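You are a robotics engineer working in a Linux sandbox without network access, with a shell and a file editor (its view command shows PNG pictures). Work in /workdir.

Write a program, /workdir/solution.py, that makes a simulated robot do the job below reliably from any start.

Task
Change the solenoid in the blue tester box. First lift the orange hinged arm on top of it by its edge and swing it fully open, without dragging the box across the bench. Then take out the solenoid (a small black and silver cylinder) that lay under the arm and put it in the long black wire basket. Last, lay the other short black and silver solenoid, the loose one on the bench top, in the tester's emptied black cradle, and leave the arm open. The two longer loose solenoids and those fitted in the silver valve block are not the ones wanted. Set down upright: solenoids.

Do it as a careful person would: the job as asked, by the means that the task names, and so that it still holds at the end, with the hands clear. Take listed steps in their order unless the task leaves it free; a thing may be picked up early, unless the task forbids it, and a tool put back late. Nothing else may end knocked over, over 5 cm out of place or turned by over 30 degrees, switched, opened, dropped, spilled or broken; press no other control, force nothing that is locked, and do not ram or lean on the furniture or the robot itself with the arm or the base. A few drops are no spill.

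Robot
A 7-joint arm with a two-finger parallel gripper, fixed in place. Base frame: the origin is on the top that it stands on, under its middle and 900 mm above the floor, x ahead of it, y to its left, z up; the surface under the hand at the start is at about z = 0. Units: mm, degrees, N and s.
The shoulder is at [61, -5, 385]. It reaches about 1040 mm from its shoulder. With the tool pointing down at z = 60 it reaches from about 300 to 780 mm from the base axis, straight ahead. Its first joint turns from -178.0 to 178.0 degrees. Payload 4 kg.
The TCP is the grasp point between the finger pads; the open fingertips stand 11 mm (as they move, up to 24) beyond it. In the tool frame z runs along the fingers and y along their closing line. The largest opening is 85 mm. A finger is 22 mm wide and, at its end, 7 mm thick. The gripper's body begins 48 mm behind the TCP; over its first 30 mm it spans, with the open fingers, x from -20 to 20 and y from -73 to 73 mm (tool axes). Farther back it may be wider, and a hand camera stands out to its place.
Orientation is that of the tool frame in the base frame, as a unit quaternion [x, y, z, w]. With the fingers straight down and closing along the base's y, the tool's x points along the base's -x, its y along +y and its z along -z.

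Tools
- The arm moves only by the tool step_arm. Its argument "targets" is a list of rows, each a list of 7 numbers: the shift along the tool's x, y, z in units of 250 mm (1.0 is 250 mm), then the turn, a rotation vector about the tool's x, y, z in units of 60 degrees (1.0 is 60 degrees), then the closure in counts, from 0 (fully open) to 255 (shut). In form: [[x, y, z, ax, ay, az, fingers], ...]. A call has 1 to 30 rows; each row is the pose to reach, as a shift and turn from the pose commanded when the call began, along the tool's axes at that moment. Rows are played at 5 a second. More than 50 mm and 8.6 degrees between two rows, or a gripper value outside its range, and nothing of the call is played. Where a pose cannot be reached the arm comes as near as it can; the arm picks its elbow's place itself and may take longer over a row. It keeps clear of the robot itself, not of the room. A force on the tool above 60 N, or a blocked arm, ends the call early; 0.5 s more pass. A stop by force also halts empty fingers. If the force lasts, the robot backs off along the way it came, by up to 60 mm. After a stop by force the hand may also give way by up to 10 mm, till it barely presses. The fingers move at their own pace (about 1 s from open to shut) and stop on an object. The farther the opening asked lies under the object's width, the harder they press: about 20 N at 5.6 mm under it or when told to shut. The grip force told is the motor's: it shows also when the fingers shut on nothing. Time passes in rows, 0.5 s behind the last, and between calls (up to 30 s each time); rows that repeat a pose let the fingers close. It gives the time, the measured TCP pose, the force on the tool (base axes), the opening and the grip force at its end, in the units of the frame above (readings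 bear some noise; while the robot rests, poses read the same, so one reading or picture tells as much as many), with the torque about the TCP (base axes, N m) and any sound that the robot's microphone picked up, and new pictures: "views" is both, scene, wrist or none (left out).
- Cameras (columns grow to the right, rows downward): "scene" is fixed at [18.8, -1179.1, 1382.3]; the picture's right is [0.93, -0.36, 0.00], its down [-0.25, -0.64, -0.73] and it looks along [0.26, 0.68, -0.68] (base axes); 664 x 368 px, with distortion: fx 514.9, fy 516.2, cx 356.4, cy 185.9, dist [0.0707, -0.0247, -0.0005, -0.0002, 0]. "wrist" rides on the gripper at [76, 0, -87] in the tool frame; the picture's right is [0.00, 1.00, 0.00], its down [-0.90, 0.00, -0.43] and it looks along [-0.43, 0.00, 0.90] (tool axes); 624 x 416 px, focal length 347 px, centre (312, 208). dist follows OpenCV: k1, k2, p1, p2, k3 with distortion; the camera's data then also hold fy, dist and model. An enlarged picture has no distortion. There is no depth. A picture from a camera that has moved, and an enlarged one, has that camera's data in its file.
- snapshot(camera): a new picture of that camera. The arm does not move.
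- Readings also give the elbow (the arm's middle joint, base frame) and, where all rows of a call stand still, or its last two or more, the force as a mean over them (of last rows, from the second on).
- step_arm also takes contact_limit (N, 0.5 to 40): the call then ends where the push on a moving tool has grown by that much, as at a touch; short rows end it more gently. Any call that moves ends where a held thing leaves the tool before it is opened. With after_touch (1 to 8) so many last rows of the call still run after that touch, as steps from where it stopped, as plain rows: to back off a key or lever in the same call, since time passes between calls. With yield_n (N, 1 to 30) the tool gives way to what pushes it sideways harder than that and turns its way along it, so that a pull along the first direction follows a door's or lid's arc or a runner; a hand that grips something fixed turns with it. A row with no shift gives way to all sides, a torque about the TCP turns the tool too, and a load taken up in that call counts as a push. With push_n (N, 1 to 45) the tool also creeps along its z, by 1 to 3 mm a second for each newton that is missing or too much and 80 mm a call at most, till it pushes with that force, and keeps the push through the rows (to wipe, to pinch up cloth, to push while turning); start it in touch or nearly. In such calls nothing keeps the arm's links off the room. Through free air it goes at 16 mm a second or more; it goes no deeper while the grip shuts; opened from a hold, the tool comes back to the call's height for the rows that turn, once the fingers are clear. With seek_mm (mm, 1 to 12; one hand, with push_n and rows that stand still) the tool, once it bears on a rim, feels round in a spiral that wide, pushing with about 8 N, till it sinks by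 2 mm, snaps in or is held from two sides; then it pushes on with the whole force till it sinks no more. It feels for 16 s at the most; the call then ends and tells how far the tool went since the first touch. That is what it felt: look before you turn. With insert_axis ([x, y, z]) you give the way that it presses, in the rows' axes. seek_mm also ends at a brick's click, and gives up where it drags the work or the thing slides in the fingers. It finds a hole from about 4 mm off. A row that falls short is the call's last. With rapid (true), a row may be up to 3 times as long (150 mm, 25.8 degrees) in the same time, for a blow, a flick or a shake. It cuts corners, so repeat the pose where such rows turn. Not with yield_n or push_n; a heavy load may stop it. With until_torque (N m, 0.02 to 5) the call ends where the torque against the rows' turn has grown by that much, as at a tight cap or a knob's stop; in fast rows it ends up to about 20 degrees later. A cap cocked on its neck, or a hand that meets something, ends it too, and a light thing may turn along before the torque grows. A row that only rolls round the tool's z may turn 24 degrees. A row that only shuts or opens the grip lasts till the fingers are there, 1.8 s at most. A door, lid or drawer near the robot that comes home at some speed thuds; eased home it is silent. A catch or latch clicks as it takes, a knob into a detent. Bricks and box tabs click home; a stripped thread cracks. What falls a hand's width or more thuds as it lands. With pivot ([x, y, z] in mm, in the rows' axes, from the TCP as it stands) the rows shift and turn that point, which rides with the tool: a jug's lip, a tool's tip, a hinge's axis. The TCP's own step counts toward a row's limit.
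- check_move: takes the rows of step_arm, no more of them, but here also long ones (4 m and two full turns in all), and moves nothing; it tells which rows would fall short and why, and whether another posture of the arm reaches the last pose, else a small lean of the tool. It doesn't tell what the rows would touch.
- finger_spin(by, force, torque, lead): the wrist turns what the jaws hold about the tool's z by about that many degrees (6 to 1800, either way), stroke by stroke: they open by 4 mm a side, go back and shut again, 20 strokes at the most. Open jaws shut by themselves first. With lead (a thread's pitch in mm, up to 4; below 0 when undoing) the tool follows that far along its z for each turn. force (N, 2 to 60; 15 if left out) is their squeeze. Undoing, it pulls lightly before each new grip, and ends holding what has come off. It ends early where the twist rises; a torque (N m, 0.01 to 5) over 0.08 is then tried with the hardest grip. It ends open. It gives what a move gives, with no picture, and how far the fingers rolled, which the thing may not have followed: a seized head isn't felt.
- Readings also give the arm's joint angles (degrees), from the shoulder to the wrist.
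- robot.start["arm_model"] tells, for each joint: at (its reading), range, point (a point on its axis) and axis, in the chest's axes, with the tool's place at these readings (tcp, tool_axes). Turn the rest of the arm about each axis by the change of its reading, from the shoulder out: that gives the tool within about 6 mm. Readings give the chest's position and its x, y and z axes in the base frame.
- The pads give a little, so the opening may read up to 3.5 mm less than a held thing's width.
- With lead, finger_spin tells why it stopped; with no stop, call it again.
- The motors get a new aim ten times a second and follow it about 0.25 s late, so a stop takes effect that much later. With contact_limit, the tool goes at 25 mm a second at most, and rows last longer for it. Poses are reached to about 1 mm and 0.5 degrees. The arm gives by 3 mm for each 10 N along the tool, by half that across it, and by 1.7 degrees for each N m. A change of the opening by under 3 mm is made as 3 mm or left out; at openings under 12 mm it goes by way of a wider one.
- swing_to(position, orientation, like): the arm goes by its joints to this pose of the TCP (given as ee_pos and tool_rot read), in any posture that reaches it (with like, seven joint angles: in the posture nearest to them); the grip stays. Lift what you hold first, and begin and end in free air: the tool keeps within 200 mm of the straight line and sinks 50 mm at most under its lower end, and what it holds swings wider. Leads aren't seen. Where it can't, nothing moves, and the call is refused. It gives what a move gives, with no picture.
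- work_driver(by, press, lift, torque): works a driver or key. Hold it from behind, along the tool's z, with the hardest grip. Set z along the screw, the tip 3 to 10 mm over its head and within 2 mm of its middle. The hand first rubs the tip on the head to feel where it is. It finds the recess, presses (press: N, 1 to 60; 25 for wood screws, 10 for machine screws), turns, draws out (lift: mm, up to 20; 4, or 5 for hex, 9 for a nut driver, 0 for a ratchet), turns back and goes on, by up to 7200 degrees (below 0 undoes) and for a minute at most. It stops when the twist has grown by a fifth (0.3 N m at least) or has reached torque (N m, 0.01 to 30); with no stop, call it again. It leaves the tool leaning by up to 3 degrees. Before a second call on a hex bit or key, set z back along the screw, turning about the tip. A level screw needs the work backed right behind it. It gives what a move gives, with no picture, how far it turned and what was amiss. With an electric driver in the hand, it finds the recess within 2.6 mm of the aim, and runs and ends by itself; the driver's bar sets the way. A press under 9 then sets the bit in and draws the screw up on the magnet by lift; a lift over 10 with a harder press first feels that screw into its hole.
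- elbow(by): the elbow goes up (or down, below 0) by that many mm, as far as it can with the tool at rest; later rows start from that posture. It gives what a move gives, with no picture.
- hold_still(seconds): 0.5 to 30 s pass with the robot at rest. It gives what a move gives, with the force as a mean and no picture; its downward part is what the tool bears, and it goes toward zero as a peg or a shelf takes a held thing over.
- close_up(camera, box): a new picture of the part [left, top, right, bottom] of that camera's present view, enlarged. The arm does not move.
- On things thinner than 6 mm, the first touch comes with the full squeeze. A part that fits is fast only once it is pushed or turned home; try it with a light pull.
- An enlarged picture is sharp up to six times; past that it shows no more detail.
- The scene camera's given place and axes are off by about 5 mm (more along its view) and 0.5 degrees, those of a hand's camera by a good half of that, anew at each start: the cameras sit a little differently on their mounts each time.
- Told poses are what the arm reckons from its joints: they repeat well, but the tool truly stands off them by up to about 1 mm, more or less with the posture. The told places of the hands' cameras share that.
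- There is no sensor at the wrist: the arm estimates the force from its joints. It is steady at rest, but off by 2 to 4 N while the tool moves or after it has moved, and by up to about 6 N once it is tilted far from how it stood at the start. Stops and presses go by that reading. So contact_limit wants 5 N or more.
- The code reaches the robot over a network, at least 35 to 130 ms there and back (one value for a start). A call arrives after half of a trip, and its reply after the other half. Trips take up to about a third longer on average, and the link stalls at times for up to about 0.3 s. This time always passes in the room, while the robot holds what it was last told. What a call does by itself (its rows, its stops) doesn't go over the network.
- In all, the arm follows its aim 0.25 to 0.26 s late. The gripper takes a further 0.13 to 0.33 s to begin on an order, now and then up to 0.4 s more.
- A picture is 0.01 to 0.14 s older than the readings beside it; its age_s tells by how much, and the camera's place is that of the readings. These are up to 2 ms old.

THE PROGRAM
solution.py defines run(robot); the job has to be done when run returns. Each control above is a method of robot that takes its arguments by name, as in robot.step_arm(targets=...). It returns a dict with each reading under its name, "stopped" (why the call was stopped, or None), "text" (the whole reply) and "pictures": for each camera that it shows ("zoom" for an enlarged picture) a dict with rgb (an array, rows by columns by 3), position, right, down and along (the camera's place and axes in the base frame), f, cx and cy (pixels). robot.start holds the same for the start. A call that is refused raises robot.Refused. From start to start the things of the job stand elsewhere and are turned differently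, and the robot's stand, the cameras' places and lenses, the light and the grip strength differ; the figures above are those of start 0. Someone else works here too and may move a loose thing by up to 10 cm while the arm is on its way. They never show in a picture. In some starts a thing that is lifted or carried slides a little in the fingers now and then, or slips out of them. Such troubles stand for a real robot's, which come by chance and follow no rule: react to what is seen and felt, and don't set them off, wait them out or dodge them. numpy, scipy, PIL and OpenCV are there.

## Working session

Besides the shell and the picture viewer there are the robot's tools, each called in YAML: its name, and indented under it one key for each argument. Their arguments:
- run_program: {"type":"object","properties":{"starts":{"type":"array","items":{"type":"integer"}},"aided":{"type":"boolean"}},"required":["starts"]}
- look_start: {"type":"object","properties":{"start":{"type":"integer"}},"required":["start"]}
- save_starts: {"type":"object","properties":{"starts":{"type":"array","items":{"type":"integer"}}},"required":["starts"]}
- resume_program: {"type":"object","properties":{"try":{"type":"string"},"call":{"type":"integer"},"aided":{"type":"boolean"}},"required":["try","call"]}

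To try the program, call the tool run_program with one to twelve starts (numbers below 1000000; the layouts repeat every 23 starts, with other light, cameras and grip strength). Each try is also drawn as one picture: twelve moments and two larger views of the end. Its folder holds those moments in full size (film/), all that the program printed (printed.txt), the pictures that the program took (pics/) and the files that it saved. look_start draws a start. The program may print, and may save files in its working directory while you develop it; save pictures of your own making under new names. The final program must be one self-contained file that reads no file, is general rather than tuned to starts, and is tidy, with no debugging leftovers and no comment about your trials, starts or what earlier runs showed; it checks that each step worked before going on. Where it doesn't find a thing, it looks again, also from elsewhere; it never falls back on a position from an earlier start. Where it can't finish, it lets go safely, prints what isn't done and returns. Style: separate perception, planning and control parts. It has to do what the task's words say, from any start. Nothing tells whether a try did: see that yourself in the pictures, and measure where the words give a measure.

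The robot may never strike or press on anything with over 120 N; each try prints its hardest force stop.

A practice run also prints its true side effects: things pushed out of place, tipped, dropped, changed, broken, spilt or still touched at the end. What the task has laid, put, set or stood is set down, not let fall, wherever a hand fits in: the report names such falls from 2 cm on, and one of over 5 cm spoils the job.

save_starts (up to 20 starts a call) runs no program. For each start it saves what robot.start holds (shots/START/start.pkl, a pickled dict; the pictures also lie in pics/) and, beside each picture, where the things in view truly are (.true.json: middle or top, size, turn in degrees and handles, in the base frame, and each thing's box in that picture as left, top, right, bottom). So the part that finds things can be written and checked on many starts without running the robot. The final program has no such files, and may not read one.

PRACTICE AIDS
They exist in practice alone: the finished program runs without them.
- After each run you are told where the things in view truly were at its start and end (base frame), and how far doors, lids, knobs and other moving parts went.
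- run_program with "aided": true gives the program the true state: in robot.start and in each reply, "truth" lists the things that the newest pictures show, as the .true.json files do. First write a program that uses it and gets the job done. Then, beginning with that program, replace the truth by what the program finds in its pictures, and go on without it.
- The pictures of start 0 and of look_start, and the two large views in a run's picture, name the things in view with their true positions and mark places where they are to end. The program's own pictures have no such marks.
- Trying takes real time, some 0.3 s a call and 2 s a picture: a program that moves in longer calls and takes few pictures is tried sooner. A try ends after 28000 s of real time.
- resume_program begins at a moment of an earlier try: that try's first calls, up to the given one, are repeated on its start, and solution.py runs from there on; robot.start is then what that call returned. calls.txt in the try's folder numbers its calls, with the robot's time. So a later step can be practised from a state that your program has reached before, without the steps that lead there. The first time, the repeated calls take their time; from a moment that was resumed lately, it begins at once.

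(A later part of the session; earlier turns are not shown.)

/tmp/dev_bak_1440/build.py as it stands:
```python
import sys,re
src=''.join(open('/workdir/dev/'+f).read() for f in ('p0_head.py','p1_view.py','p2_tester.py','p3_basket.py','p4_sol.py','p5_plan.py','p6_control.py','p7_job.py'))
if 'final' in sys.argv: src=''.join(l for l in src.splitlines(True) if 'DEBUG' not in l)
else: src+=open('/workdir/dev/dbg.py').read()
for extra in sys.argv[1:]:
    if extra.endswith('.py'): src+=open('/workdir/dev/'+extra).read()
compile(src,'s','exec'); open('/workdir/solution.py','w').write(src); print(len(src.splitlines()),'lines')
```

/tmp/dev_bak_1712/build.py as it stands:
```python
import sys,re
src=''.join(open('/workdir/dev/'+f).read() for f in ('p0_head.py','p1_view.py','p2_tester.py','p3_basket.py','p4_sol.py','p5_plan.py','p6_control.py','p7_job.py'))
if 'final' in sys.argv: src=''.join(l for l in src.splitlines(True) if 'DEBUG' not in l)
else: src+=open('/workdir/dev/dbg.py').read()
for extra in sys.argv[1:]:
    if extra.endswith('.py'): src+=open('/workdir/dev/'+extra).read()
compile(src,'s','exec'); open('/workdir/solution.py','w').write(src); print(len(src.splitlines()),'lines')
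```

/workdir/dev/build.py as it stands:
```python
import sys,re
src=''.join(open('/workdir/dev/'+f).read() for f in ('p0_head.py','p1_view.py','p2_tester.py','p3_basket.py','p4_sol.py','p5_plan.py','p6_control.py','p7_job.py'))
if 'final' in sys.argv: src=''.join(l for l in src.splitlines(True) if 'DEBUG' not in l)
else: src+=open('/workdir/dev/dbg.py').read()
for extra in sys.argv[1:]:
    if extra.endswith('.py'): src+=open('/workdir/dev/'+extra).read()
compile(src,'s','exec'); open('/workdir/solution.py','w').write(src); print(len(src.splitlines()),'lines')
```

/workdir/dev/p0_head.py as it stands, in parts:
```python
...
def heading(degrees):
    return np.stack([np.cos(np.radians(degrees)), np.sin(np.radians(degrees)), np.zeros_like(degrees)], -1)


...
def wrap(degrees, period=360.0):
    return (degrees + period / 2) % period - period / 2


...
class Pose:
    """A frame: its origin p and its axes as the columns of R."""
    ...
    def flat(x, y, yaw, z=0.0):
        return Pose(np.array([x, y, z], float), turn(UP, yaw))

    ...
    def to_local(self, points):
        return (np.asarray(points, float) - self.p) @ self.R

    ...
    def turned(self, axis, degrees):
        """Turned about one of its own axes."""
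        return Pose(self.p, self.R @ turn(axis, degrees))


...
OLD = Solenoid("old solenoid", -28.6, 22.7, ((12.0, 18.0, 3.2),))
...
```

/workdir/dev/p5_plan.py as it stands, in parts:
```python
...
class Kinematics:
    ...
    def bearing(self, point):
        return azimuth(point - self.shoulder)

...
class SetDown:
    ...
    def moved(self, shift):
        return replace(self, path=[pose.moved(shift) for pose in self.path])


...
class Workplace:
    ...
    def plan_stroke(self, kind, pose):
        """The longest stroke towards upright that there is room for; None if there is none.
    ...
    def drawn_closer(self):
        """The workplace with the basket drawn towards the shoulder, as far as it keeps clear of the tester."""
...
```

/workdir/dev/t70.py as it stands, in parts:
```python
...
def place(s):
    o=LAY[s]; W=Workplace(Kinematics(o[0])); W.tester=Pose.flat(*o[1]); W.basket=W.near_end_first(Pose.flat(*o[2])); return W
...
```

run_program:
  starts: [188,189,190,191,192,193,194,195,196,197,198,199]

```text
start 188: the program ran to its end; ended at 325 s after 160 calls; force stops 0; side effects: none; picture: runs/053_start188/film.png
truly, at the start (base frame, mm): probe arm middle [597.0, 74.0, 115.0], turned to 0.1 degrees (shut -9.0, open 106.0); spare solenoid middle [586.0, 51.0, 94.0], turned -45.0 degrees; mesh basket top [916.0, -107.0, 5.0], turned -30.0 degrees; lock-up solenoid middle [294.0, -271.0, 16.0], turned -81.0 degrees; tester cradle top [580.0, 57.0, 79.0], turned -45.0 degrees; solenoid tester middle [580.0, 57.0, 60.0], turned -45.0 degrees; bath lid middle [346.0, 361.0, 205.0], turned -45.0 degrees; funnel middle [311.0, 14.0, 63.0], turned -45.0 degrees; tester on key middle [551.0, -29.0, 35.0], slid to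 -0.0 (shut 0.0, open 2.0); bath heat key middle [351.0, 224.0, 45.0], slid to -0.0 (shut 0.0, open 2.0); test key middle [579.0, -57.0, 35.0], slid to -0.0 (shut 0.0, open 2.0); bath start key middle [323.0, 252.0, 45.0], slid to -0.0 (shut 0.0, open 2.0); servo cover middle [410.0, -85.0, 6.0], turned -45.0 degrees; solenoid tester plug middle [759.0, 292.0, 200.0], turned -45.0 degrees
truly, at the end (base frame, mm): probe arm middle [635.0, 112.0, 152.0], turned to 106.0 degrees (shut -9.0, open 106.0); spare solenoid middle [856.0, -69.0, 19.0], turned -38.0 degrees; mesh basket top [916.0, -107.0, 5.0], turned -31.0 degrees; lock-up solenoid middle [580.0, 57.0, 95.0], turned -45.0 degrees; tester cradle top [580.0, 57.0, 79.0], turned -45.0 degrees; solenoid tester middle [580.0, 57.0, 60.0], turned -45.0 degrees; tester on key middle [551.0, -29.0, 35.0], slid to -0.0 (shut 0.0, open 2.0); test key middle [579.0, -57.0, 35.0], slid to -0.0 (shut 0.0, open 2.0); solenoid tester plug middle [759.0, 292.0, 200.0], turned -45.0 degrees; solenoid tester cord middle [699.0, 228.0, 38.0]; servo cover middle [410.0, -85.0, 6.0], turned -45.0 degrees; steel parts dish middle [509.0, -170.0, 21.0], turned -45.0 degrees; bath heat key middle [351.0, 224.0, 45.0], slid to -0.0 (shut 0.0, open 2.0); funnel middle [311.0, 14.0, 63.0], turned -45.0 degrees; bath lid middle [346.0, 361.0, 205.0], turned -45.0 degrees; bath start key middle [323.0, 252.0, 45.0], slid to -0.0 (shut 0.0, open 2.0)
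truly, parts that move: probe arm turns from -9 (shut) to 106 (open) degrees: 0.1 at the start, 0.1 to 106 on the way, 106 at the end; tester on key slides from 0 (shut) to 2 (open) mm: -0 at the start, -0 to -0 on the way, -0 at the end; bath heat key slides from 0 (shut) to 2 (open) mm: -0 at the start, -0 to -0 on the way, -0 at the end; test key slides from 0 (shut) to 2 (open) mm: -0 at the start, -0 to -0 on the way, -0 at the end; bath start key slides from 0 (shut) to 2 (open) mm: -0 at the start, -0 to -0 on the way, -0 at the end; pliers handle turns from 0 (shut) to 24 (open) degrees: -0 at the start, -0 to -0 on the way, -0 at the end
Trying again: the new solenoid is no longer where it was.
Trying again: the solenoid slipped out of the fingers.
Done: the old solenoid is in the basket, the new one in the cradle, and the orange arm is open.

start 189: the program ran to its end; ended at 213 s after 107 calls; force stops 0; side effects: none; picture: runs/053_start189/film.png
truly, at the start (base frame, mm): probe arm middle [455.0, 215.0, 115.0], turned to 0.1 degrees (shut -9.0, open 106.0); spare solenoid middle [444.0, 192.0, 94.0], turned -45.0 degrees; mesh basket top [875.0, 51.0, 5.0], turned -42.0 degrees; lock-up solenoid middle [350.0, -166.0, 16.0], turned -55.0 degrees; tester cradle top [438.0, 198.0, 79.0], turned -45.0 degrees; solenoid tester middle [438.0, 198.0, 60.0], turned -45.0 degrees; steel parts dish middle [368.0, -28.0, 21.0], turned -45.0 degrees; test key middle [438.0, 84.0, 35.0], slid to -0.0 (shut 0.0, open 2.0); tester on key middle [410.0, 113.0, 35.0], slid to -0.0 (shut 0.0, open 2.0)
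truly, at the end (base frame, mm): probe arm middle [494.0, 254.0, 152.0], turned to 106.0 degrees (shut -9.0, open 106.0); spare solenoid middle [827.0, 96.0, 19.0], turned -44.0 degrees; mesh basket top [875.0, 51.0, 5.0], turned -42.0 degrees; lock-up solenoid middle [438.0, 198.0, 95.0], turned -45.0 degrees; tester cradle top [438.0, 198.0, 79.0], turned -45.0 degrees; solenoid tester middle [438.0, 198.0, 60.0], turned -45.0 degrees; tester on key middle [410.0, 113.0, 35.0], slid to -0.0 (shut 0.0, open 2.0); test key middle [438.0, 84.0, 35.0], slid to -0.0 (shut 0.0, open 2.0); solenoid tester plug middle [617.0, 434.0, 200.0], turned -45.0 degrees; solenoid tester cord middle [558.0, 370.0, 38.0]; servo cover middle [269.0, 57.0, 6.0], turned -45.0 degrees; steel parts dish middle [368.0, -28.0, 21.0], turned -45.0 degrees; bath heat key middle [209.0, 365.0, 45.0], slid to -0.0 (shut 0.0, open 2.0); funnel middle [170.0, 156.0, 63.0], turned -45.0 degrees; bath lid middle [205.0, 502.0, 205.0], turned -45.0 degrees; ultrasonic bath plug middle [419.0, 632.0, 270.0], turned -45.0 degrees
truly, parts that move: probe arm turns from -9 (shut) to 106 (open) degrees: 0.1 at the start, 0.1 to 106 on the way, 106 at the end; test key slides from 0 (shut) to 2 (open) mm: -0 at the start, -0 to -0 on the way, -0 at the end; tester on key slides from 0 (shut) to 2 (open) mm: -0 at the start, -0 to -0 on the way, -0 at the end; pliers handle turns from 0 (shut) to 24 (open) degrees: -0 at the start, -0 to -0 on the way, -0 at the end; bath heat key slides from 0 (shut) to 2 (open) mm: -0 at the start, -0 to -0 on the way, -0 at the end
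Trying again: the new solenoid is no longer where it was.
Done: the old solenoid is in the basket, the new one in the cradle, and the orange arm is open.

start 190: the program ran to its end; ended at 171 s after 84 calls; force stops 0; side effects: none; picture: runs/053_start190/film.png
truly, at the start (base frame, mm): probe arm middle [562.0, 38.0, 115.0], turned to 0.1 degrees (shut -9.0, open 106.0); spare solenoid middle [550.0, 15.0, 94.0], turned -45.0 degrees; mesh basket top [916.0, -198.0, 5.0], turned -75.0 degrees; lock-up solenoid middle [321.0, -246.0, 16.0], turned -54.0 degrees; tester cradle top [544.0, 21.0, 79.0], turned -45.0 degrees; solenoid tester middle [544.0, 21.0, 60.0], turned -45.0 degrees; test key middle [544.0, -92.0, 35.0], slid to -0.0 (shut 0.0, open 2.0); tester on key middle [516.0, -64.0, 35.0], slid to -0.0 (shut 0.0, open 2.0); steel parts dish middle [474.0, -205.0, 21.0], turned -45.0 degrees; servo cover middle [375.0, -120.0, 6.0], turned -45.0 degrees; funnel middle [276.0, -21.0, 63.0], turned -45.0 degrees
truly, at the end (base frame, mm): probe arm middle [600.0, 77.0, 152.0], turned to 106.0 degrees (shut -9.0, open 106.0); spare solenoid middle [910.0, -121.0, 19.0], turned -77.0 degrees; mesh basket top [916.0, -198.0, 5.0], turned -75.0 degrees; lock-up solenoid middle [544.0, 22.0, 95.0], turned -45.0 degrees; tester cradle top [544.0, 21.0, 79.0], turned -45.0 degrees; solenoid tester middle [544.0, 21.0, 60.0], turned -45.0 degrees; tester on key middle [516.0, -64.0, 35.0], slid to -0.0 (shut 0.0, open 2.0); test key middle [544.0, -92.0, 35.0], slid to -0.0 (shut 0.0, open 2.0); solenoid tester plug middle [723.0, 257.0, 200.0], turned -45.0 degrees; solenoid tester cord middle [664.0, 193.0, 38.0]; servo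 cover middle [375.0, -120.0, 6.0], turned -45.0 degrees; steel parts dish middle [474.0, -205.0, 21.0], turned -45.0 degrees; bath heat key middle [316.0, 188.0, 45.0], slid to -0.0 (shut 0.0, open 2.0); funnel middle [276.0, -21.0, 63.0], turned -45.0 degrees; bath lid middle [311.0, 325.0, 205.0], turned -45.0 degrees
truly, parts that move: probe arm turns from -9 (shut) to 106 (open) degrees: 0.1 at the start, 0.1 to 106 on the way, 106 at the end; test key slides from 0 (shut) to 2 (open) mm: -0 at the start, -0 to -0 on the way, -0 at the end; tester on key slides from 0 (shut) to 2 (open) mm: -0 at the start, -0 to -0 on the way, -0 at the end; bath heat key slides from 0 (shut) to 2 (open) mm: -0 at the start, -0 to -0 on the way, -0 at the end
Done: the old solenoid is in the basket, the new one in the cradle, and the orange arm is open.

start 191: the program ran to its end; ended at 211 s after 100 calls; force stops 0; side effects: none; picture: runs/053_start191/film.png
truly, at the start (base frame, mm): probe arm middle [562.0, 109.0, 115.0], turned to 0.1 degrees (shut -9.0, open 106.0); spare solenoid middle [550.0, 86.0, 94.0], turned -45.0 degrees; mesh basket top [890.0, -99.0, 5.0], turned -25.0 degrees; lock-up solenoid middle [173.0, -226.0, 16.0], turned 136.0 degrees; tester cradle top [544.0, 92.0, 79.0], turned -45.0 degrees; solenoid tester middle [544.0, 92.0, 60.0], turned -45.0 degrees; bath lid middle [311.0, 396.0, 205.0], turned -45.0 degrees; ultrasonic bath plug middle [525.0, 526.0, 270.0], turned -45.0 degrees; solenoid tester plug middle [723.0, 328.0, 200.0], turned -45.0 degrees; ultrasonic bath middle [311.0, 396.0, 93.0], turned -45.0 degrees; bath heat key middle [315.0, 259.0, 45.0], slid to -0.0 (shut 0.0, open 2.0); ultrasonic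 bath cord middle [482.0, 509.0, 68.0]; bath start key middle [287.0, 287.0, 45.0], slid to -0.0 (shut 0.0, open 2.0); solenoid tester cord middle [664.0, 264.0, 38.0]; lid middle [240.0, 665.0, 216.0], turned -45.0 degrees
truly, at the end (base frame, mm): probe arm middle [600.0, 147.0, 152.0], turned to 106.0 degrees (shut -9.0, open 106.0); spare solenoid middle [812.0, -89.0, 19.0], turned -25.0 degrees; mesh basket top [890.0, -99.0, 5.0], turned -25.0 degrees; lock-up solenoid middle [545.0, 92.0, 95.0], turned 135.0 degrees; tester cradle top [544.0, 92.0, 79.0], turned -45.0 degrees; solenoid tester middle [544.0, 92.0, 60.0], turned -45.0 degrees; tester on key middle [516.0, 7.0, 35.0], slid to -0.0 (shut 0.0, open 2.0); test key middle [544.0, -22.0, 35.0], slid to -0.0 (shut 0.0, open 2.0); solenoid tester plug middle [723.0, 328.0, 200.0], turned -45.0 degrees; solenoid tester cord middle [664.0, 264.0, 38.0]; servo cover middle [375.0, -49.0, 6.0], turned -45.0 degrees; steel parts dish middle [474.0, -134.0, 21.0], turned -45.0 degrees; bath heat key middle [315.0, 259.0, 45.0], slid to -0.0 (shut 0.0, open 2.0); funnel middle [276.0, 50.0, 63.0], turned -45.0 degrees; bath lid middle [311.0, 396.0, 205.0], turned -45.0 degrees; bath start key middle [287.0, 287.0, 45.0], slid to -0.0 (shut 0.0, open 2.0)
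truly, parts that move: probe arm turns from -9 (shut) to 106 (open) degrees: 0.1 at the start, 0.1 to 106 on the way, 106 at the end; bath heat key slides from 0 (shut) to 2 (open) mm: -0 at the start, -0 to -0 on the way, -0 at the end; bath start key slides from 0 (shut) to 2 (open) mm: -0 at the start, -0 to -0 on the way, -0 at the end; tester on key slides from 0 (shut) to 2 (open) mm: -0 at the start, -0 to -0 on the way, -0 at the end; test key slides from 0 (shut) to 2 (open) mm: -0 at the start, -0 to -0 on the way, -0 at the end
Trying again: the solenoid slipped out of the fingers.
Done: the old solenoid is in the basket, the new one in the cradle, and the orange arm is open.

start 192: the program ran to its end; ended at 185 s after 92 calls; force stops 0; side effects: none; picture: runs/053_start192/film.png
truly, at the start (base frame, mm): probe arm middle [526.0, 74.0, 115.0], turned to 0.1 degrees (shut -9.0, open 106.0); spare solenoid middle [515.0, 51.0, 94.0], turned -45.0 degrees; lock-up solenoid middle [216.0, -212.0, 16.0], turned -36.0 degrees; tester cradle top [509.0, 57.0, 79.0], turned -45.0 degrees; solenoid tester middle [509.0, 57.0, 60.0], turned -45.0 degrees; ultrasonic bath plug middle [490.0, 490.0, 270.0], turned -45.0 degrees; solenoid tester plug middle [688.0, 292.0, 200.0], turned -45.0 degrees; bath lid middle [276.0, 361.0, 205.0], turned -45.0 degrees; solenoid tester cord middle [628.0, 229.0, 38.0]; ultrasonic bath cord middle [447.0, 474.0, 68.0]; bath heat key middle [280.0, 224.0, 45.0], slid to -0.0 (shut 0.0, open 2.0); ultrasonic bath middle [276.0, 361.0, 93.0], turned -45.0 degrees; bath start key middle [252.0, 252.0, 45.0], slid to -0.0 (shut 0.0, open 2.0)
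truly, at the end (base frame, mm): probe arm middle [564.0, 112.0, 152.0], turned to 106.0 degrees (shut -9.0, open 106.0); spare solenoid middle [932.0, -42.0, 19.0], turned -46.0 degrees; lock-up solenoid middle [510.0, 57.0, 95.0], turned -45.0 degrees; tester cradle top [509.0, 57.0, 79.0], turned -45.0 degrees; solenoid tester middle [509.0, 57.0, 60.0], turned -45.0 degrees; tester on key middle [480.0, -29.0, 35.0], slid to -0.0 (shut 0.0, open 2.0); test key middle [509.0, -57.0, 35.0], slid to -0.0 (shut 0.0, open 2.0); solenoid tester plug middle [688.0, 292.0, 200.0], turned -45.0 degrees; solenoid tester cord middle [628.0, 229.0, 38.0]; servo cover middle [339.0, -85.0, 6.0], turned -45.0 degrees; steel parts dish middle [438.0, -170.0, 21.0], turned -45.0 degrees; bath heat key middle [280.0, 224.0, 45.0], slid to -0.0 (shut 0.0, open 2.0); funnel middle [240.0, 14.0, 63.0], turned -45.0 degrees; bath lid middle [276.0, 361.0, 205.0], turned -45.0 degrees; bath start key middle [252.0, 252.0, 45.0], slid to -0.0 (shut 0.0, open 2.0); ultrasonic bath plug middle [490.0, 490.0, 270.0], turned -45.0 degrees
truly, parts that move: probe arm turns from -9 (shut) to 106 (open) degrees: 0.1 at the start, 0.1 to 106 on the way, 106 at the end; bath heat key slides from 0 (shut) to 2 (open) mm: -0 at the start, -0 to -0 on the way, -0 at the end; bath start key slides from 0 (shut) to 2 (open) mm: -0 at the start, -0 to -0 on the way, -0 at the end; tester on key slides from 0 (shut) to 2 (open) mm: -0 at the start, -0 to -0 on the way, -0 at the end; test key slides from 0 (shut) to 2 (open) mm: -0 at the start, -0 to -0 on the way, -0 at the end
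Trying again: the solenoid slipped out of the fingers.
The old solenoid fell into the basket; it now lies upright there.
Done: the old solenoid is in the basket, the new one in the cradle, and the orange arm is open.

start 193: the program ran to its end; ended at 241 s after 113 calls; force stops 0; side effects: none; picture: runs/053_start193/film.png
truly, at the start (base frame, mm): probe arm middle [562.0, 109.0, 115.0], turned to 0.1 degrees (shut -9.0, open 106.0); spare solenoid middle [550.0, 86.0, 94.0], turned -45.0 degrees; mesh basket top [914.0, -107.0, 5.0], turned 147.0 degrees; lock-up solenoid middle [503.0, -326.0, 16.0], turned -50.0 degrees; tester cradle top [544.0, 92.0, 79.0], turned -45.0 degrees; solenoid tester middle [544.0, 92.0, 60.0], turned -45.0 degrees; test key middle [544.0, -22.0, 35.0], slid to -0.0 (shut 0.0, open 2.0); tester on key middle [516.0, 7.0, 35.0], slid to -0.0 (shut 0.0, open 2.0); steel parts dish middle [474.0, -134.0, 21.0], turned -45.0 degrees; servo cover middle [375.0, -49.0, 6.0], turned -45.0 degrees
truly, at the end (base frame, mm): probe arm middle [600.0, 147.0, 152.0], turned to 106.0 degrees (shut -9.0, open 106.0); spare solenoid middle [858.0, -63.0, 19.0], turned -35.0 degrees; lock-up solenoid middle [546.0, 91.0, 95.0], turned -45.0 degrees; tester cradle top [544.0, 92.0, 79.0], turned -45.0 degrees; solenoid tester middle [544.0, 92.0, 60.0], turned -45.0 degrees; tester on key middle [516.0, 7.0, 35.0], slid to -0.0 (shut 0.0, open 2.0); test key middle [544.0, -22.0, 35.0], slid to -0.0 (shut 0.0, open 2.0); solenoid tester plug middle [723.0, 328.0, 200.0], turned -45.0 degrees; solenoid tester cord middle [664.0, 264.0, 38.0]; servo cover middle [375.0, -49.0, 6.0], turned -45.0 degrees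; steel parts dish middle [474.0, -134.0, 21.0], turned -45.0 degrees; bath heat key middle [315.0, 259.0, 45.0], slid to -0.0 (shut 0.0, open 2.0); funnel middle [276.0, 50.0, 63.0], turned -45.0 degrees; bath lid middle [311.0, 396.0, 205.0], turned -45.0 degrees; bath start key middle [287.0, 287.0, 45.0], slid to -0.0 (shut 0.0, open 2.0); ultrasonic bath plug middle [525.0, 526.0, 270.0], turned -45.0 degrees
truly, parts that move: probe arm turns from -9 (shut) to 106 (open) degrees: 0.1 at the start, 0.1 to 106 on the way, 106 at the end; test key slides from 0 (shut) to 2 (open) mm: -0 at the start, -0 to -0 on the way, -0 at the end; tester on key slides from 0 (shut) to 2 (open) mm: -0 at the start, -0 to -0 on the way, -0 at the end; bath heat key slides from 0 (shut) to 2 (open) mm: -0 at the start, -0 to -0 on the way, -0 at the end; bath start key slides from 0 (shut) to 2 (open) mm: -0 at the start, -0 to -0 on the way, -0 at the end; pliers handle turns from 0 (shut) to 24 (open) degrees: -0 at the start, -0 to -0 on the way, -0 at the end
Trying again: the solenoid slipped out of the fingers.
Trying again: the solenoid slipped out of the fingers.
Done: the old solenoid is in the basket, the new one in the cradle, and the orange arm is open.

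start 194: the program ran to its end; ended at 173 s after 85 calls; force stops 0; side effects: none; picture: runs/053_start194/film.png
truly, at the start (base frame, mm): probe arm middle [491.0, 109.0, 115.0], turned to 0.1 degrees (shut -9.0, open 106.0); spare solenoid middle [480.0, 86.0, 94.0], turned -45.0 degrees; mesh basket top [851.0, -83.0, 5.0], turned 130.0 degrees; lock-up solenoid middle [187.0, -361.0, 16.0], turned 38.0 degrees; tester cradle top [474.0, 92.0, 79.0], turned -45.0 degrees; solenoid tester middle [474.0, 92.0, 60.0], turned -45.0 degrees; steel parts dish middle [403.0, -134.0, 21.0], turned -45.0 degrees; test key middle [473.0, -22.0, 35.0], slid to -0.0 (shut 0.0, open 2.0); tester on key middle [445.0, 7.0, 35.0], slid to -0.0 (shut 0.0, open 2.0); servo cover middle [304.0, -49.0, 6.0], turned -45.0 degrees; spacer sleeve middle [624.0, -328.0, 4.0], turned -45.0 degrees; valve body bolt middle [673.0, -264.0, 4.0], turned 175.0 degrees; valve body bolt middle [667.0, -279.0, 4.0], turned 178.0 degrees; valve body bolt middle [664.0, -299.0, 4.0], turned -156.0 degrees; valve body bolt middle [666.0, -310.0, 4.0], turned 176.0 degrees
truly, at the end (base frame, mm): probe arm middle [529.0, 147.0, 152.0], turned to 106.0 degrees (shut -9.0, open 106.0); spare solenoid middle [791.0, -47.0, 19.0], turned -49.0 degrees; lock-up solenoid middle [473.0, 91.0, 95.0], turned -45.0 degrees; tester cradle top [474.0, 92.0, 79.0], turned -45.0 degrees; solenoid tester middle [474.0, 92.0, 60.0], turned -45.0 degrees; tester on key middle [445.0, 7.0, 35.0], slid to -0.0 (shut 0.0, open 2.0); test key middle [473.0, -22.0, 35.0], slid to -0.0 (shut 0.0, open 2.0); solenoid tester plug middle [653.0, 328.0, 200.0], turned -45.0 degrees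; solenoid tester cord middle [593.0, 264.0, 38.0]; servo cover middle [304.0, -49.0, 6.0], turned -45.0 degrees; steel parts dish middle [403.0, -134.0, 21.0], turned -45.0 degrees; bath heat key middle [245.0, 259.0, 45.0], slid to -0.0 (shut 0.0, open 2.0); funnel middle [205.0, 50.0, 63.0], turned -45.0 degrees; bath lid middle [240.0, 396.0, 205.0], turned -45.0 degrees; ultrasonic bath plug middle [455.0, 526.0, 270.0], turned -45.0 degrees
truly, parts that move: probe arm turns from -9 (shut) to 106 (open) degrees: 0.1 at the start, 0.1 to 106 on the way, 106 at the end; test key slides from 0 (shut) to 2 (open) mm: -0 at the start, -0 to -0 on the way, -0 at the end; tester on key slides from 0 (shut) to 2 (open) mm: -0 at the start, -0 to -0 on the way, -0 at the end; bath heat key slides from 0 (shut) to 2 (open) mm: -0 at the start, -0 to -0 on the way, -0 at the end
Done: the old solenoid is in the basket, the new one in the cradle, and the orange arm is open.

start 195: the program ran to its end; ended at 219 s after 105 calls; force stops 0; side effects: none; picture: runs/053_start195/film.png
truly, at the start (base frame, mm): probe arm middle [526.0, 74.0, 115.0], turned to 0.1 degrees (shut -9.0, open 106.0); spare solenoid middle [515.0, 51.0, 94.0], turned -45.0 degrees; mesh basket top [880.0, -60.0, 5.0], turned -61.0 degrees; lock-up solenoid middle [346.0, -534.0, 16.0], turned -33.0 degrees; tester cradle top [509.0, 57.0, 79.0], turned -45.0 degrees; solenoid tester middle [509.0, 57.0, 60.0], turned -45.0 degrees; test key middle [509.0, -57.0, 35.0], slid to -0.0 (shut 0.0, open 2.0); tester on key middle [480.0, -29.0, 35.0], slid to -0.0 (shut 0.0, open 2.0); steel parts dish middle [438.0, -170.0, 21.0], turned -45.0 degrees
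truly, at the end (base frame, mm): probe arm middle [564.0, 112.0, 152.0], turned to 106.0 degrees (shut -9.0, open 106.0); spare solenoid middle [831.0, 88.0, 16.0], turned -60.0 degrees; mesh basket top [880.0, -59.0, 5.0], turned -61.0 degrees; lock-up solenoid middle [511.0, 57.0, 95.0], turned -45.0 degrees; tester cradle top [509.0, 57.0, 79.0], turned -45.0 degrees; solenoid tester middle [509.0, 57.0, 60.0], turned -45.0 degrees; tester on key middle [480.0, -29.0, 35.0], slid to -0.0 (shut 0.0, open 2.0); test key middle [509.0, -57.0, 35.0], slid to -0.0 (shut 0.0, open 2.0); solenoid tester plug middle [688.0, 292.0, 200.0], turned -45.0 degrees; solenoid tester cord middle [628.0, 229.0, 38.0]; servo cover middle [339.0, -85.0, 6.0], turned -45.0 degrees; steel parts dish middle [438.0, -170.0, 21.0], turned -45.0 degrees; bath heat key middle [280.0, 224.0, 45.0], slid to -0.0 (shut 0.0, open 2.0); funnel middle [240.0, 14.0, 63.0], turned -45.0 degrees; bath lid middle [276.0, 361.0, 205.0], turned -45.0 degrees
truly, parts that move: probe arm turns from -9 (shut) to 106 (open) degrees: 0.1 at the start, 0.1 to 106 on the way, 106 at the end; test key slides from 0 (shut) to 2 (open) mm: -0 at the start, -0 to -0 on the way, -0 at the end; tester on key slides from 0 (shut) to 2 (open) mm: -0 at the start, -0 to -0 on the way, -0 at the end; pliers handle turns from 0 (shut) to 24 (open) degrees: -0 at the start, -0 to -0 on the way, -0 at the end; bath heat key slides from 0 (shut) to 2 (open) mm: -0 at the start, -0 to -0 on the way, -0 at the end
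Trying again: the solenoid slipped out of the fingers.
Trying again: the solenoid slipped out of the fingers.
Not done: turn the old solenoid upright (it lies in the basket where the hand cannot get at it).

start 196: the program ran to its end; ended at 180 s after 88 calls; force stops 0; side effects: none; picture: runs/053_start196/film.png
truly, at the start (base frame, mm): probe arm middle [526.0, 74.0, 115.0], turned to 0.1 degrees (shut -9.0, open 106.0); spare solenoid middle [515.0, 51.0, 94.0], turned -45.0 degrees; mesh basket top [833.0, -171.0, 5.0], turned -59.0 degrees; lock-up solenoid middle [218.0, -186.0, 16.0], turned -138.0 degrees; tester cradle top [509.0, 57.0, 79.0], turned -45.0 degrees; solenoid tester middle [509.0, 57.0, 60.0], turned -45.0 degrees; solenoid tester plug middle [688.0, 292.0, 200.0], turned -45.0 degrees; bath lid middle [276.0, 361.0, 205.0], turned -45.0 degrees; tester on key middle [480.0, -29.0, 35.0], slid to -0.0 (shut 0.0, open 2.0); test key middle [509.0, -57.0, 35.0], slid to -0.0 (shut 0.0, open 2.0); ultrasonic bath plug middle [490.0, 490.0, 270.0], turned -45.0 degrees; bath heat key middle [280.0, 224.0, 45.0], slid to -0.0 (shut 0.0, open 2.0)
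truly, at the end (base frame, mm): probe arm middle [564.0, 112.0, 152.0], turned to 106.0 degrees (shut -9.0, open 106.0); spare solenoid middle [778.0, -130.0, 19.0], turned -59.0 degrees; mesh basket top [832.0, -171.0, 5.0], turned -59.0 degrees; lock-up solenoid middle [509.0, 56.0, 95.0], turned 135.0 degrees; tester cradle top [509.0, 57.0, 79.0], turned -45.0 degrees; solenoid tester middle [509.0, 57.0, 60.0], turned -45.0 degrees; tester on key middle [480.0, -29.0, 35.0], slid to -0.0 (shut 0.0, open 2.0); test key middle [509.0, -57.0, 35.0], slid to -0.0 (shut 0.0, open 2.0); solenoid tester cord middle [628.0, 229.0, 38.0]; servo cover middle [339.0, -85.0, 6.0], turned -45.0 degrees; steel parts dish middle [438.0, -170.0, 21.0], turned -45.0 degrees; bath heat key middle [280.0, 224.0, 45.0], slid to -0.0 (shut 0.0, open 2.0); funnel middle [240.0, 14.0, 63.0], turned -45.0 degrees; bath lid middle [276.0, 361.0, 205.0], turned -45.0 degrees; bath start key middle [252.0, 252.0, 45.0], slid to -0.0 (shut 0.0, open 2.0); ultrasonic bath plug middle [490.0, 490.0, 270.0], turned -45.0 degrees
truly, parts that move: probe arm turns from -9 (shut) to 106 (open) degrees: 0.1 at the start, 0.1 to 106 on the way, 106 at the end; tester on key slides from 0 (shut) to 2 (open) mm: -0 at the start, -0 to -0 on the way, -0 at the end; test key slides from 0 (shut) to 2 (open) mm: -0 at the start, -0 to -0 on the way, -0 at the end; bath heat key slides from 0 (shut) to 2 (open) mm: -0 at the start, -0 to -0 on the way, -0 at the end; bath start key slides from 0 (shut) to 2 (open) mm: -0 at the start, -0 to -0 on the way, -0 at the end; pliers handle turns from 0 (shut) to 24 (open) degrees: -0 at the start, -0 to -0 on the way, -0 at the end
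Done: the old solenoid is in the basket, the new one in the cradle, and the orange arm is open.

start 197: the program ran to its end; ended at 182 s after 91 calls; force stops 0; side effects: none; picture: runs/053_start197/film.png
truly, at the start (base frame, mm): probe arm middle [562.0, 39.0, 115.0], turned to 0.1 degrees (shut -9.0, open 106.0); spare solenoid middle [550.0, 15.0, 94.0], turned -45.0 degrees; mesh basket top [914.0, -174.0, 5.0], turned -30.0 degrees; lock-up solenoid middle [202.0, -391.0, 16.0], turned 91.0 degrees; tester cradle top [544.0, 21.0, 79.0], turned -45.0 degrees; solenoid tester middle [544.0, 21.0, 60.0], turned -45.0 degrees
truly, at the end (base frame, mm): probe arm middle [600.0, 77.0, 152.0], turned to 106.0 degrees (shut -9.0, open 106.0); spare solenoid middle [846.0, -149.0, 19.0], turned -30.0 degrees; mesh basket top [914.0, -174.0, 5.0], turned -30.0 degrees; lock-up solenoid middle [547.0, 23.0, 95.0], turned -44.0 degrees; tester cradle top [544.0, 21.0, 79.0], turned -45.0 degrees; solenoid tester middle [544.0, 21.0, 60.0], turned -45.0 degrees; tester on key middle [516.0, -64.0, 35.0], slid to -0.0 (shut 0.0, open 2.0); test key middle [544.0, -92.0, 35.0], slid to -0.0 (shut 0.0, open 2.0); solenoid tester plug middle [723.0, 257.0, 200.0], turned -45.0 degrees; solenoid tester cord middle [664.0, 193.0, 38.0]; servo cover middle [375.0, -120.0, 6.0], turned -45.0 degrees; steel parts dish middle [474.0, -205.0, 21.0], turned -45.0 degrees; bath heat key middle [315.0, 188.0, 45.0], slid to -0.0 (shut 0.0, open 2.0); funnel middle [276.0, -21.0, 63.0], turned -45.0 degrees; bath lid middle [311.0, 325.0, 205.0], turned -45.0 degrees
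truly, parts that move: probe arm turns from -9 (shut) to 106 (open) degrees: 0.1 at the start, 0.1 to 106 on the way, 106 at the end; tester on key slides from 0 (shut) to 2 (open) mm: -0 at the start, -0 to -0 on the way, -0 at the end; test key slides from 0 (shut) to 2 (open) mm: -0 at the start, -0 to -0 on the way, -0 at the end; bath heat key slides from 0 (shut) to 2 (open) mm: -0 at the start, -0 to -0 on the way, -0 at the end
Done: the old solenoid is in the basket, the new one in the cradle, and the orange arm is open.

start 198: the program ran to its end; ended at 208 s after 96 calls; force stops 0; side effects: none; picture: runs/053_start198/film.png
truly, at the start (base frame, mm): probe arm middle [526.0, 74.0, 115.0], turned to 0.1 degrees (shut -9.0, open 106.0); spare solenoid middle [515.0, 51.0, 94.0], turned -45.0 degrees; lock-up solenoid middle [421.0, -365.0, 16.0], turned 90.0 degrees; tester cradle top [509.0, 57.0, 79.0], turned -45.0 degrees; solenoid tester middle [509.0, 57.0, 60.0], turned -45.0 degrees
truly, at the end (base frame, mm): probe arm middle [564.0, 112.0, 152.0], turned to 106.0 degrees (shut -9.0, open 106.0); spare solenoid middle [867.0, -47.0, 19.0], turned -77.0 degrees; mesh basket top [875.0, -109.0, 5.0], turned 104.0 degrees; lock-up solenoid middle [509.0, 57.0, 95.0], turned -45.0 degrees; tester cradle top [509.0, 57.0, 79.0], turned -45.0 degrees; solenoid tester middle [509.0, 57.0, 60.0], turned -45.0 degrees; tester on key middle [480.0, -29.0, 35.0], slid to -0.0 (shut 0.0, open 2.0); test key middle [509.0, -57.0, 35.0], slid to -0.0 (shut 0.0, open 2.0); solenoid tester plug middle [688.0, 292.0, 200.0], turned -45.0 degrees; solenoid tester cord middle [628.0, 229.0, 38.0]; servo cover middle [339.0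, -85.0, 6.0], turned -45.0 degrees; steel parts dish middle [438.0, -170.0, 21.0], turned -45.0 degrees; bath heat key middle [280.0, 224.0, 45.0], slid to -0.0 (shut 0.0, open 2.0); funnel middle [240.0, 14.0, 63.0], turned -45.0 degrees; bath lid middle [276.0, 361.0, 205.0], turned -45.0 degrees
truly, parts that move: probe arm turns from -9 (shut) to 106 (open) degrees: 0.1 at the start, 0.1 to 106 on the way, 106 at the end; tester on key slides from 0 (shut) to 2 (open) mm: -0 at the start, -0 to -0 on the way, -0 at the end; test key slides from 0 (shut) to 2 (open) mm: -0 at the start, -0 to -0 on the way, -0 at the end; pliers handle turns from 0 (shut) to 24 (open) degrees: -0 at the start, -0 to -0 on the way, -0 at the end; bath heat key slides from 0 (shut) to 2 (open) mm: -0 at the start, -0 to -0 on the way, -0 at the end
Trying again: the solenoid slipped out of the fingers.
Done: the old solenoid is in the basket, the new one in the cradle, and the orange arm is open.

start 199: the program ran to its end; ended at 173 s after 87 calls; force stops 0; side effects: none; picture: runs/053_start199/film.png
truly, at the start (base frame, mm): probe arm middle [526.0, 74.0, 115.0], turned to 0.1 degrees (shut -9.0, open 106.0); spare solenoid middle [515.0, 51.0, 94.0], turned -45.0 degrees; mesh basket top [875.0, -100.0, 5.0], turned 120.0 degrees; lock-up solenoid middle [148.0, -318.0, 16.0], turned 2.0 degrees; tester cradle top [509.0, 57.0, 79.0], turned -45.0 degrees; solenoid tester middle [509.0, 57.0, 60.0], turned -45.0 degrees; steel parts dish middle [438.0, -170.0, 21.0], turned -45.0 degrees; servo cover middle [339.0, -85.0, 6.0], turned -45.0 degrees; test key middle [509.0, -57.0, 35.0], slid to -0.0 (shut 0.0, open 2.0); tester on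 key middle [480.0, -29.0, 35.0], slid to -0.0 (shut 0.0, open 2.0)
truly, at the end (base frame, mm): probe arm middle [564.0, 112.0, 152.0], turned to 106.0 degrees (shut -9.0, open 106.0); spare solenoid middle [845.0, -40.0, 19.0], turned -60.0 degrees; mesh basket top [875.0, -100.0, 5.0], turned 120.0 degrees; lock-up solenoid middle [510.0, 57.0, 95.0], turned -45.0 degrees; tester cradle top [509.0, 57.0, 79.0], turned -45.0 degrees; solenoid tester middle [509.0, 57.0, 60.0], turned -45.0 degrees; tester on key middle [480.0, -29.0, 35.0], slid to -0.0 (shut 0.0, open 2.0); test key middle [509.0, -57.0, 35.0], slid to -0.0 (shut 0.0, open 2.0); solenoid tester plug middle [688.0, 292.0, 200.0], turned -45.0 degrees; solenoid tester cord middle [628.0, 229.0, 38.0]; servo cover middle [339.0, -85.0, 6.0], turned -45.0 degrees; steel parts dish middle [438.0, -170.0, 21.0], turned -45.0 degrees; bath heat key middle [280.0, 224.0, 45.0], slid to -0.0 (shut 0.0, open 2.0); funnel middle [240.0, 14.0, 63.0], turned -45.0 degrees; bath lid middle [276.0, 361.0, 205.0], turned -45.0 degrees
truly, parts that move: probe arm turns from -9 (shut) to 106 (open) degrees: 0.1 at the start, 0.1 to 106 on the way, 106 at the end; test key slides from 0 (shut) to 2 (open) mm: -0 at the start, -0 to -0 on the way, -0 at the end; tester on key slides from 0 (shut) to 2 (open) mm: -0 at the start, -0 to -0 on the way, -0 at the end; bath heat key slides from 0 (shut) to 2 (open) mm: -0 at the start, -0 to -0 on the way, -0 at the end
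Done: the old solenoid is in the basket, the new one in the cradle, and the orange arm is open.
```

```bash
cd /workdir/dev; cat ends.py; for s in 195 192; do tail -45 /workdir/runs/053_start$s/calls.txt | head -0; done; python - <<'EOF'
from t70 import *
B=place(195%23).basket; print(B.to_local([831,88,16]), wrap(-60-B.yaw))
EOF
```

```text
import sys,glob,json,os,numpy as np
from PIL import Image,ImageDraw
runs=sorted(glob.glob('/workdir/runs/%s_start*'%sys.argv[1]))
tiles=[]
for r in runs:
    zs=sorted(glob.glob(r+'/pics/*_zoom.json'))
    info=[(z,json.load(open(z))) for z in zs]
    def pos(j):
        j=j.get('camera',j); return np.array(j['position'])
    hi=[z for z,j in info if 400<pos(j)[2]<480 and np.hypot(*pos(j)[:2])>640]
    pair=[hi[-1] if hi else zs[0],zs[-1]]
    for z in pair:
        im=Image.open(z[:-5]+'.png').convert('RGB'); w,h=im.size
        im=im.crop((w//2-int(h*.36),h//2-int(h*.36),w//2+int(h*.36),h//2+int(h*.36))).resize((250,250),Image.LANCZOS)
        ImageDraw.Draw(im).text((3,3),r.split('start')[1]+' '+os.path.basename(z)[:3],fill=(255,255,0)); tiles.append(im)
C=6; M=Image.new('RGB',(250*C,250*-(-len(tiles)//C)))
for i,t in enumerate(tiles): M.paste(t,(250*(i%C),250*(i//C)))
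M.save('/workdir/m.png')
[-154.2   26.3   16. ] 1.400000000000034
```

```bash
cd /workdir/dev; sed -i 's/400<pos(j)\[2\]<480/350<pos(j)[2]<480/' ends.py; python ends.py 053
```

```text
(no output)
```

View /workdir/m.png

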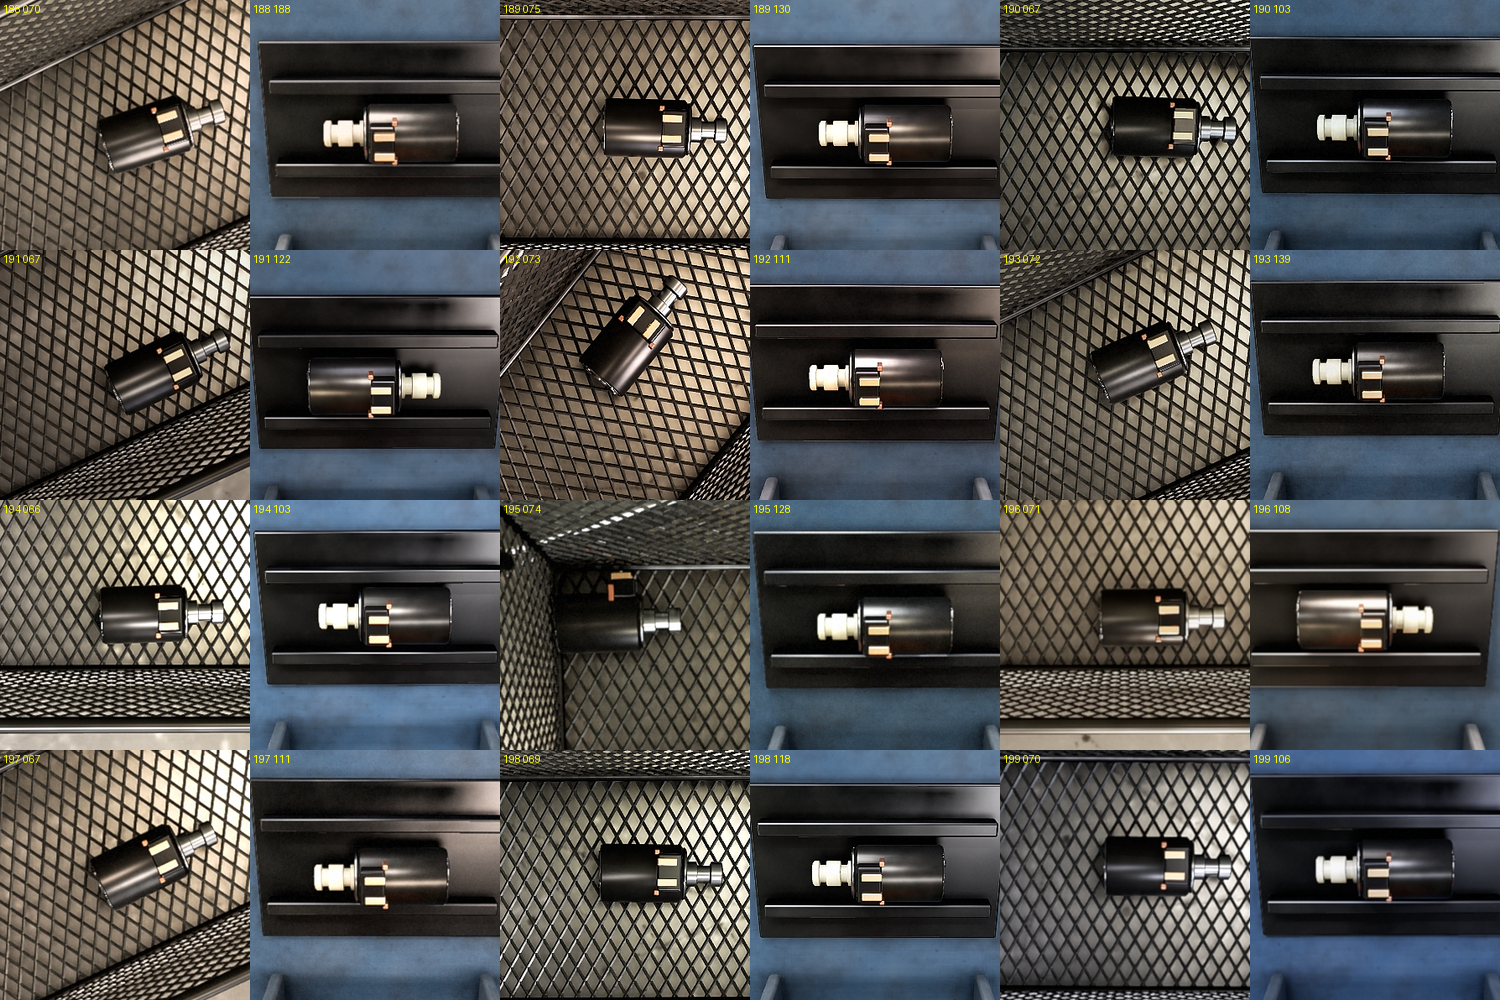

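```bash
cd /workdir/dev; export OMP_NUM_THREADS=1 OPENBLAS_NUM_THREADS=1; cat > t92.py <<'EOF'
import t70
from t70 import *
import lg
def one(a):
    s,x,y,yaw,roll=a; W=place(s); out=[]
    l=Pose.flat(x,y,yaw,16.5).moved(3*heading(yaw)).turned(X,roll)
    for way in (0,100,200,300):
        C=copy.copy(W); C.basket=W.basket.moved(-way*heading(W.arm.bearing(W.basket.p)))
        log=[]; lg.DEBUG=lambda *a: log.append(a)
        st=C.plan_stroke(OLD,C.basket*l); b=min([q for q in log if q[0]=='  stroke'],key=lambda q:q[-1],default=None)
        out.append(f"{way}:{'Y' if st else 'n'} "+(f"{b[-1]:.1f} op{b[2]:.0f} {b[4][:3].round()}" if b else '-'))
    return a,out,np.linalg.norm(W.drawn_closer().basket.p-W.basket.p)
if __name__=='__main__':
    with mp.Pool(2) as P:
        for r in P.map(one,[(11,-154,26,1,-90),(11,-145,10,1,-90),(13,-146,-15,0,60),(4,-152,0,0,30),(1,-150,0,180,30),(0,-152,10,0,-60)],1): print(r)
EOF
time python t92.py
```

```text
((11, -154, 26, 1, -90), ['0:n 30.4 op85 [ 1. -1. 15.]', '100:n 21.6 op85 [ 1.  8. 10.]', '200:n 21.6 op85 [ 2.  8. 10.]', '300:n 21.6 op85 [ 2.  8. 10.]'], np.float64(99.99999999999997))
((11, -145, 10, 1, -90), ['0:n 10.8 op85 [-0.  0. 13.]', '100:n 7.1 op85 [ 0.  2. -8.]', '200:n 6.7 op85 [-0.  3. -8.]', '300:n 6.7 op85 [-0.  3. -8.]'], np.float64(99.99999999999997))
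((13, -146, -15, 0, 60), ['0:n 23.2 op85 [-0. -5.  9.]', '100:Y 1.4 op85 [-0.  4. -2.]', '200:Y 1.5 op85 [-0.  3. -2.]', '300:Y 1.5 op85 [-0.  3. -2.]'], np.float64(99.99999999999996))
((4, -152, 0, 0, 30), ['0:n 29.9 op85 [-0. -2. 10.]', '100:n 15.1 op85 [0. 4. 1.]', '200:n 15.0 op85 [ 0.  3. -0.]', '300:n 15.0 op85 [ 0.  3. -0.]'], np.float64(39.99999999999997))
((1, -150, 0, 180, 30), ['0:Y 0.1 op0 [-0.  4. 10.]', '100:Y 0.5 op0 [ 0.  5. -6.]', '200:Y 0.6 op0 [-1.  6. -7.]', '300:Y 0.6 op0 [-1.  6. -7.]'], np.float64(70.0))
((0, -152, 10, 0, -60), ['0:n 15.2 op85 [ 0.  2. -1.]', '100:n 15.2 op85 [ 0.  2. -1.]', '200:n 15.2 op85 [ 0.  2. -1.]', '300:n 15.2 op85 [ 0.  2. -1.]'], np.float64(99.99999999999997))
real	0m20.026s
user	0m34.591s
sys	0m0.073s
```

```bash
cd /workdir/dev; python build.py
```

```text
2389 lines
```

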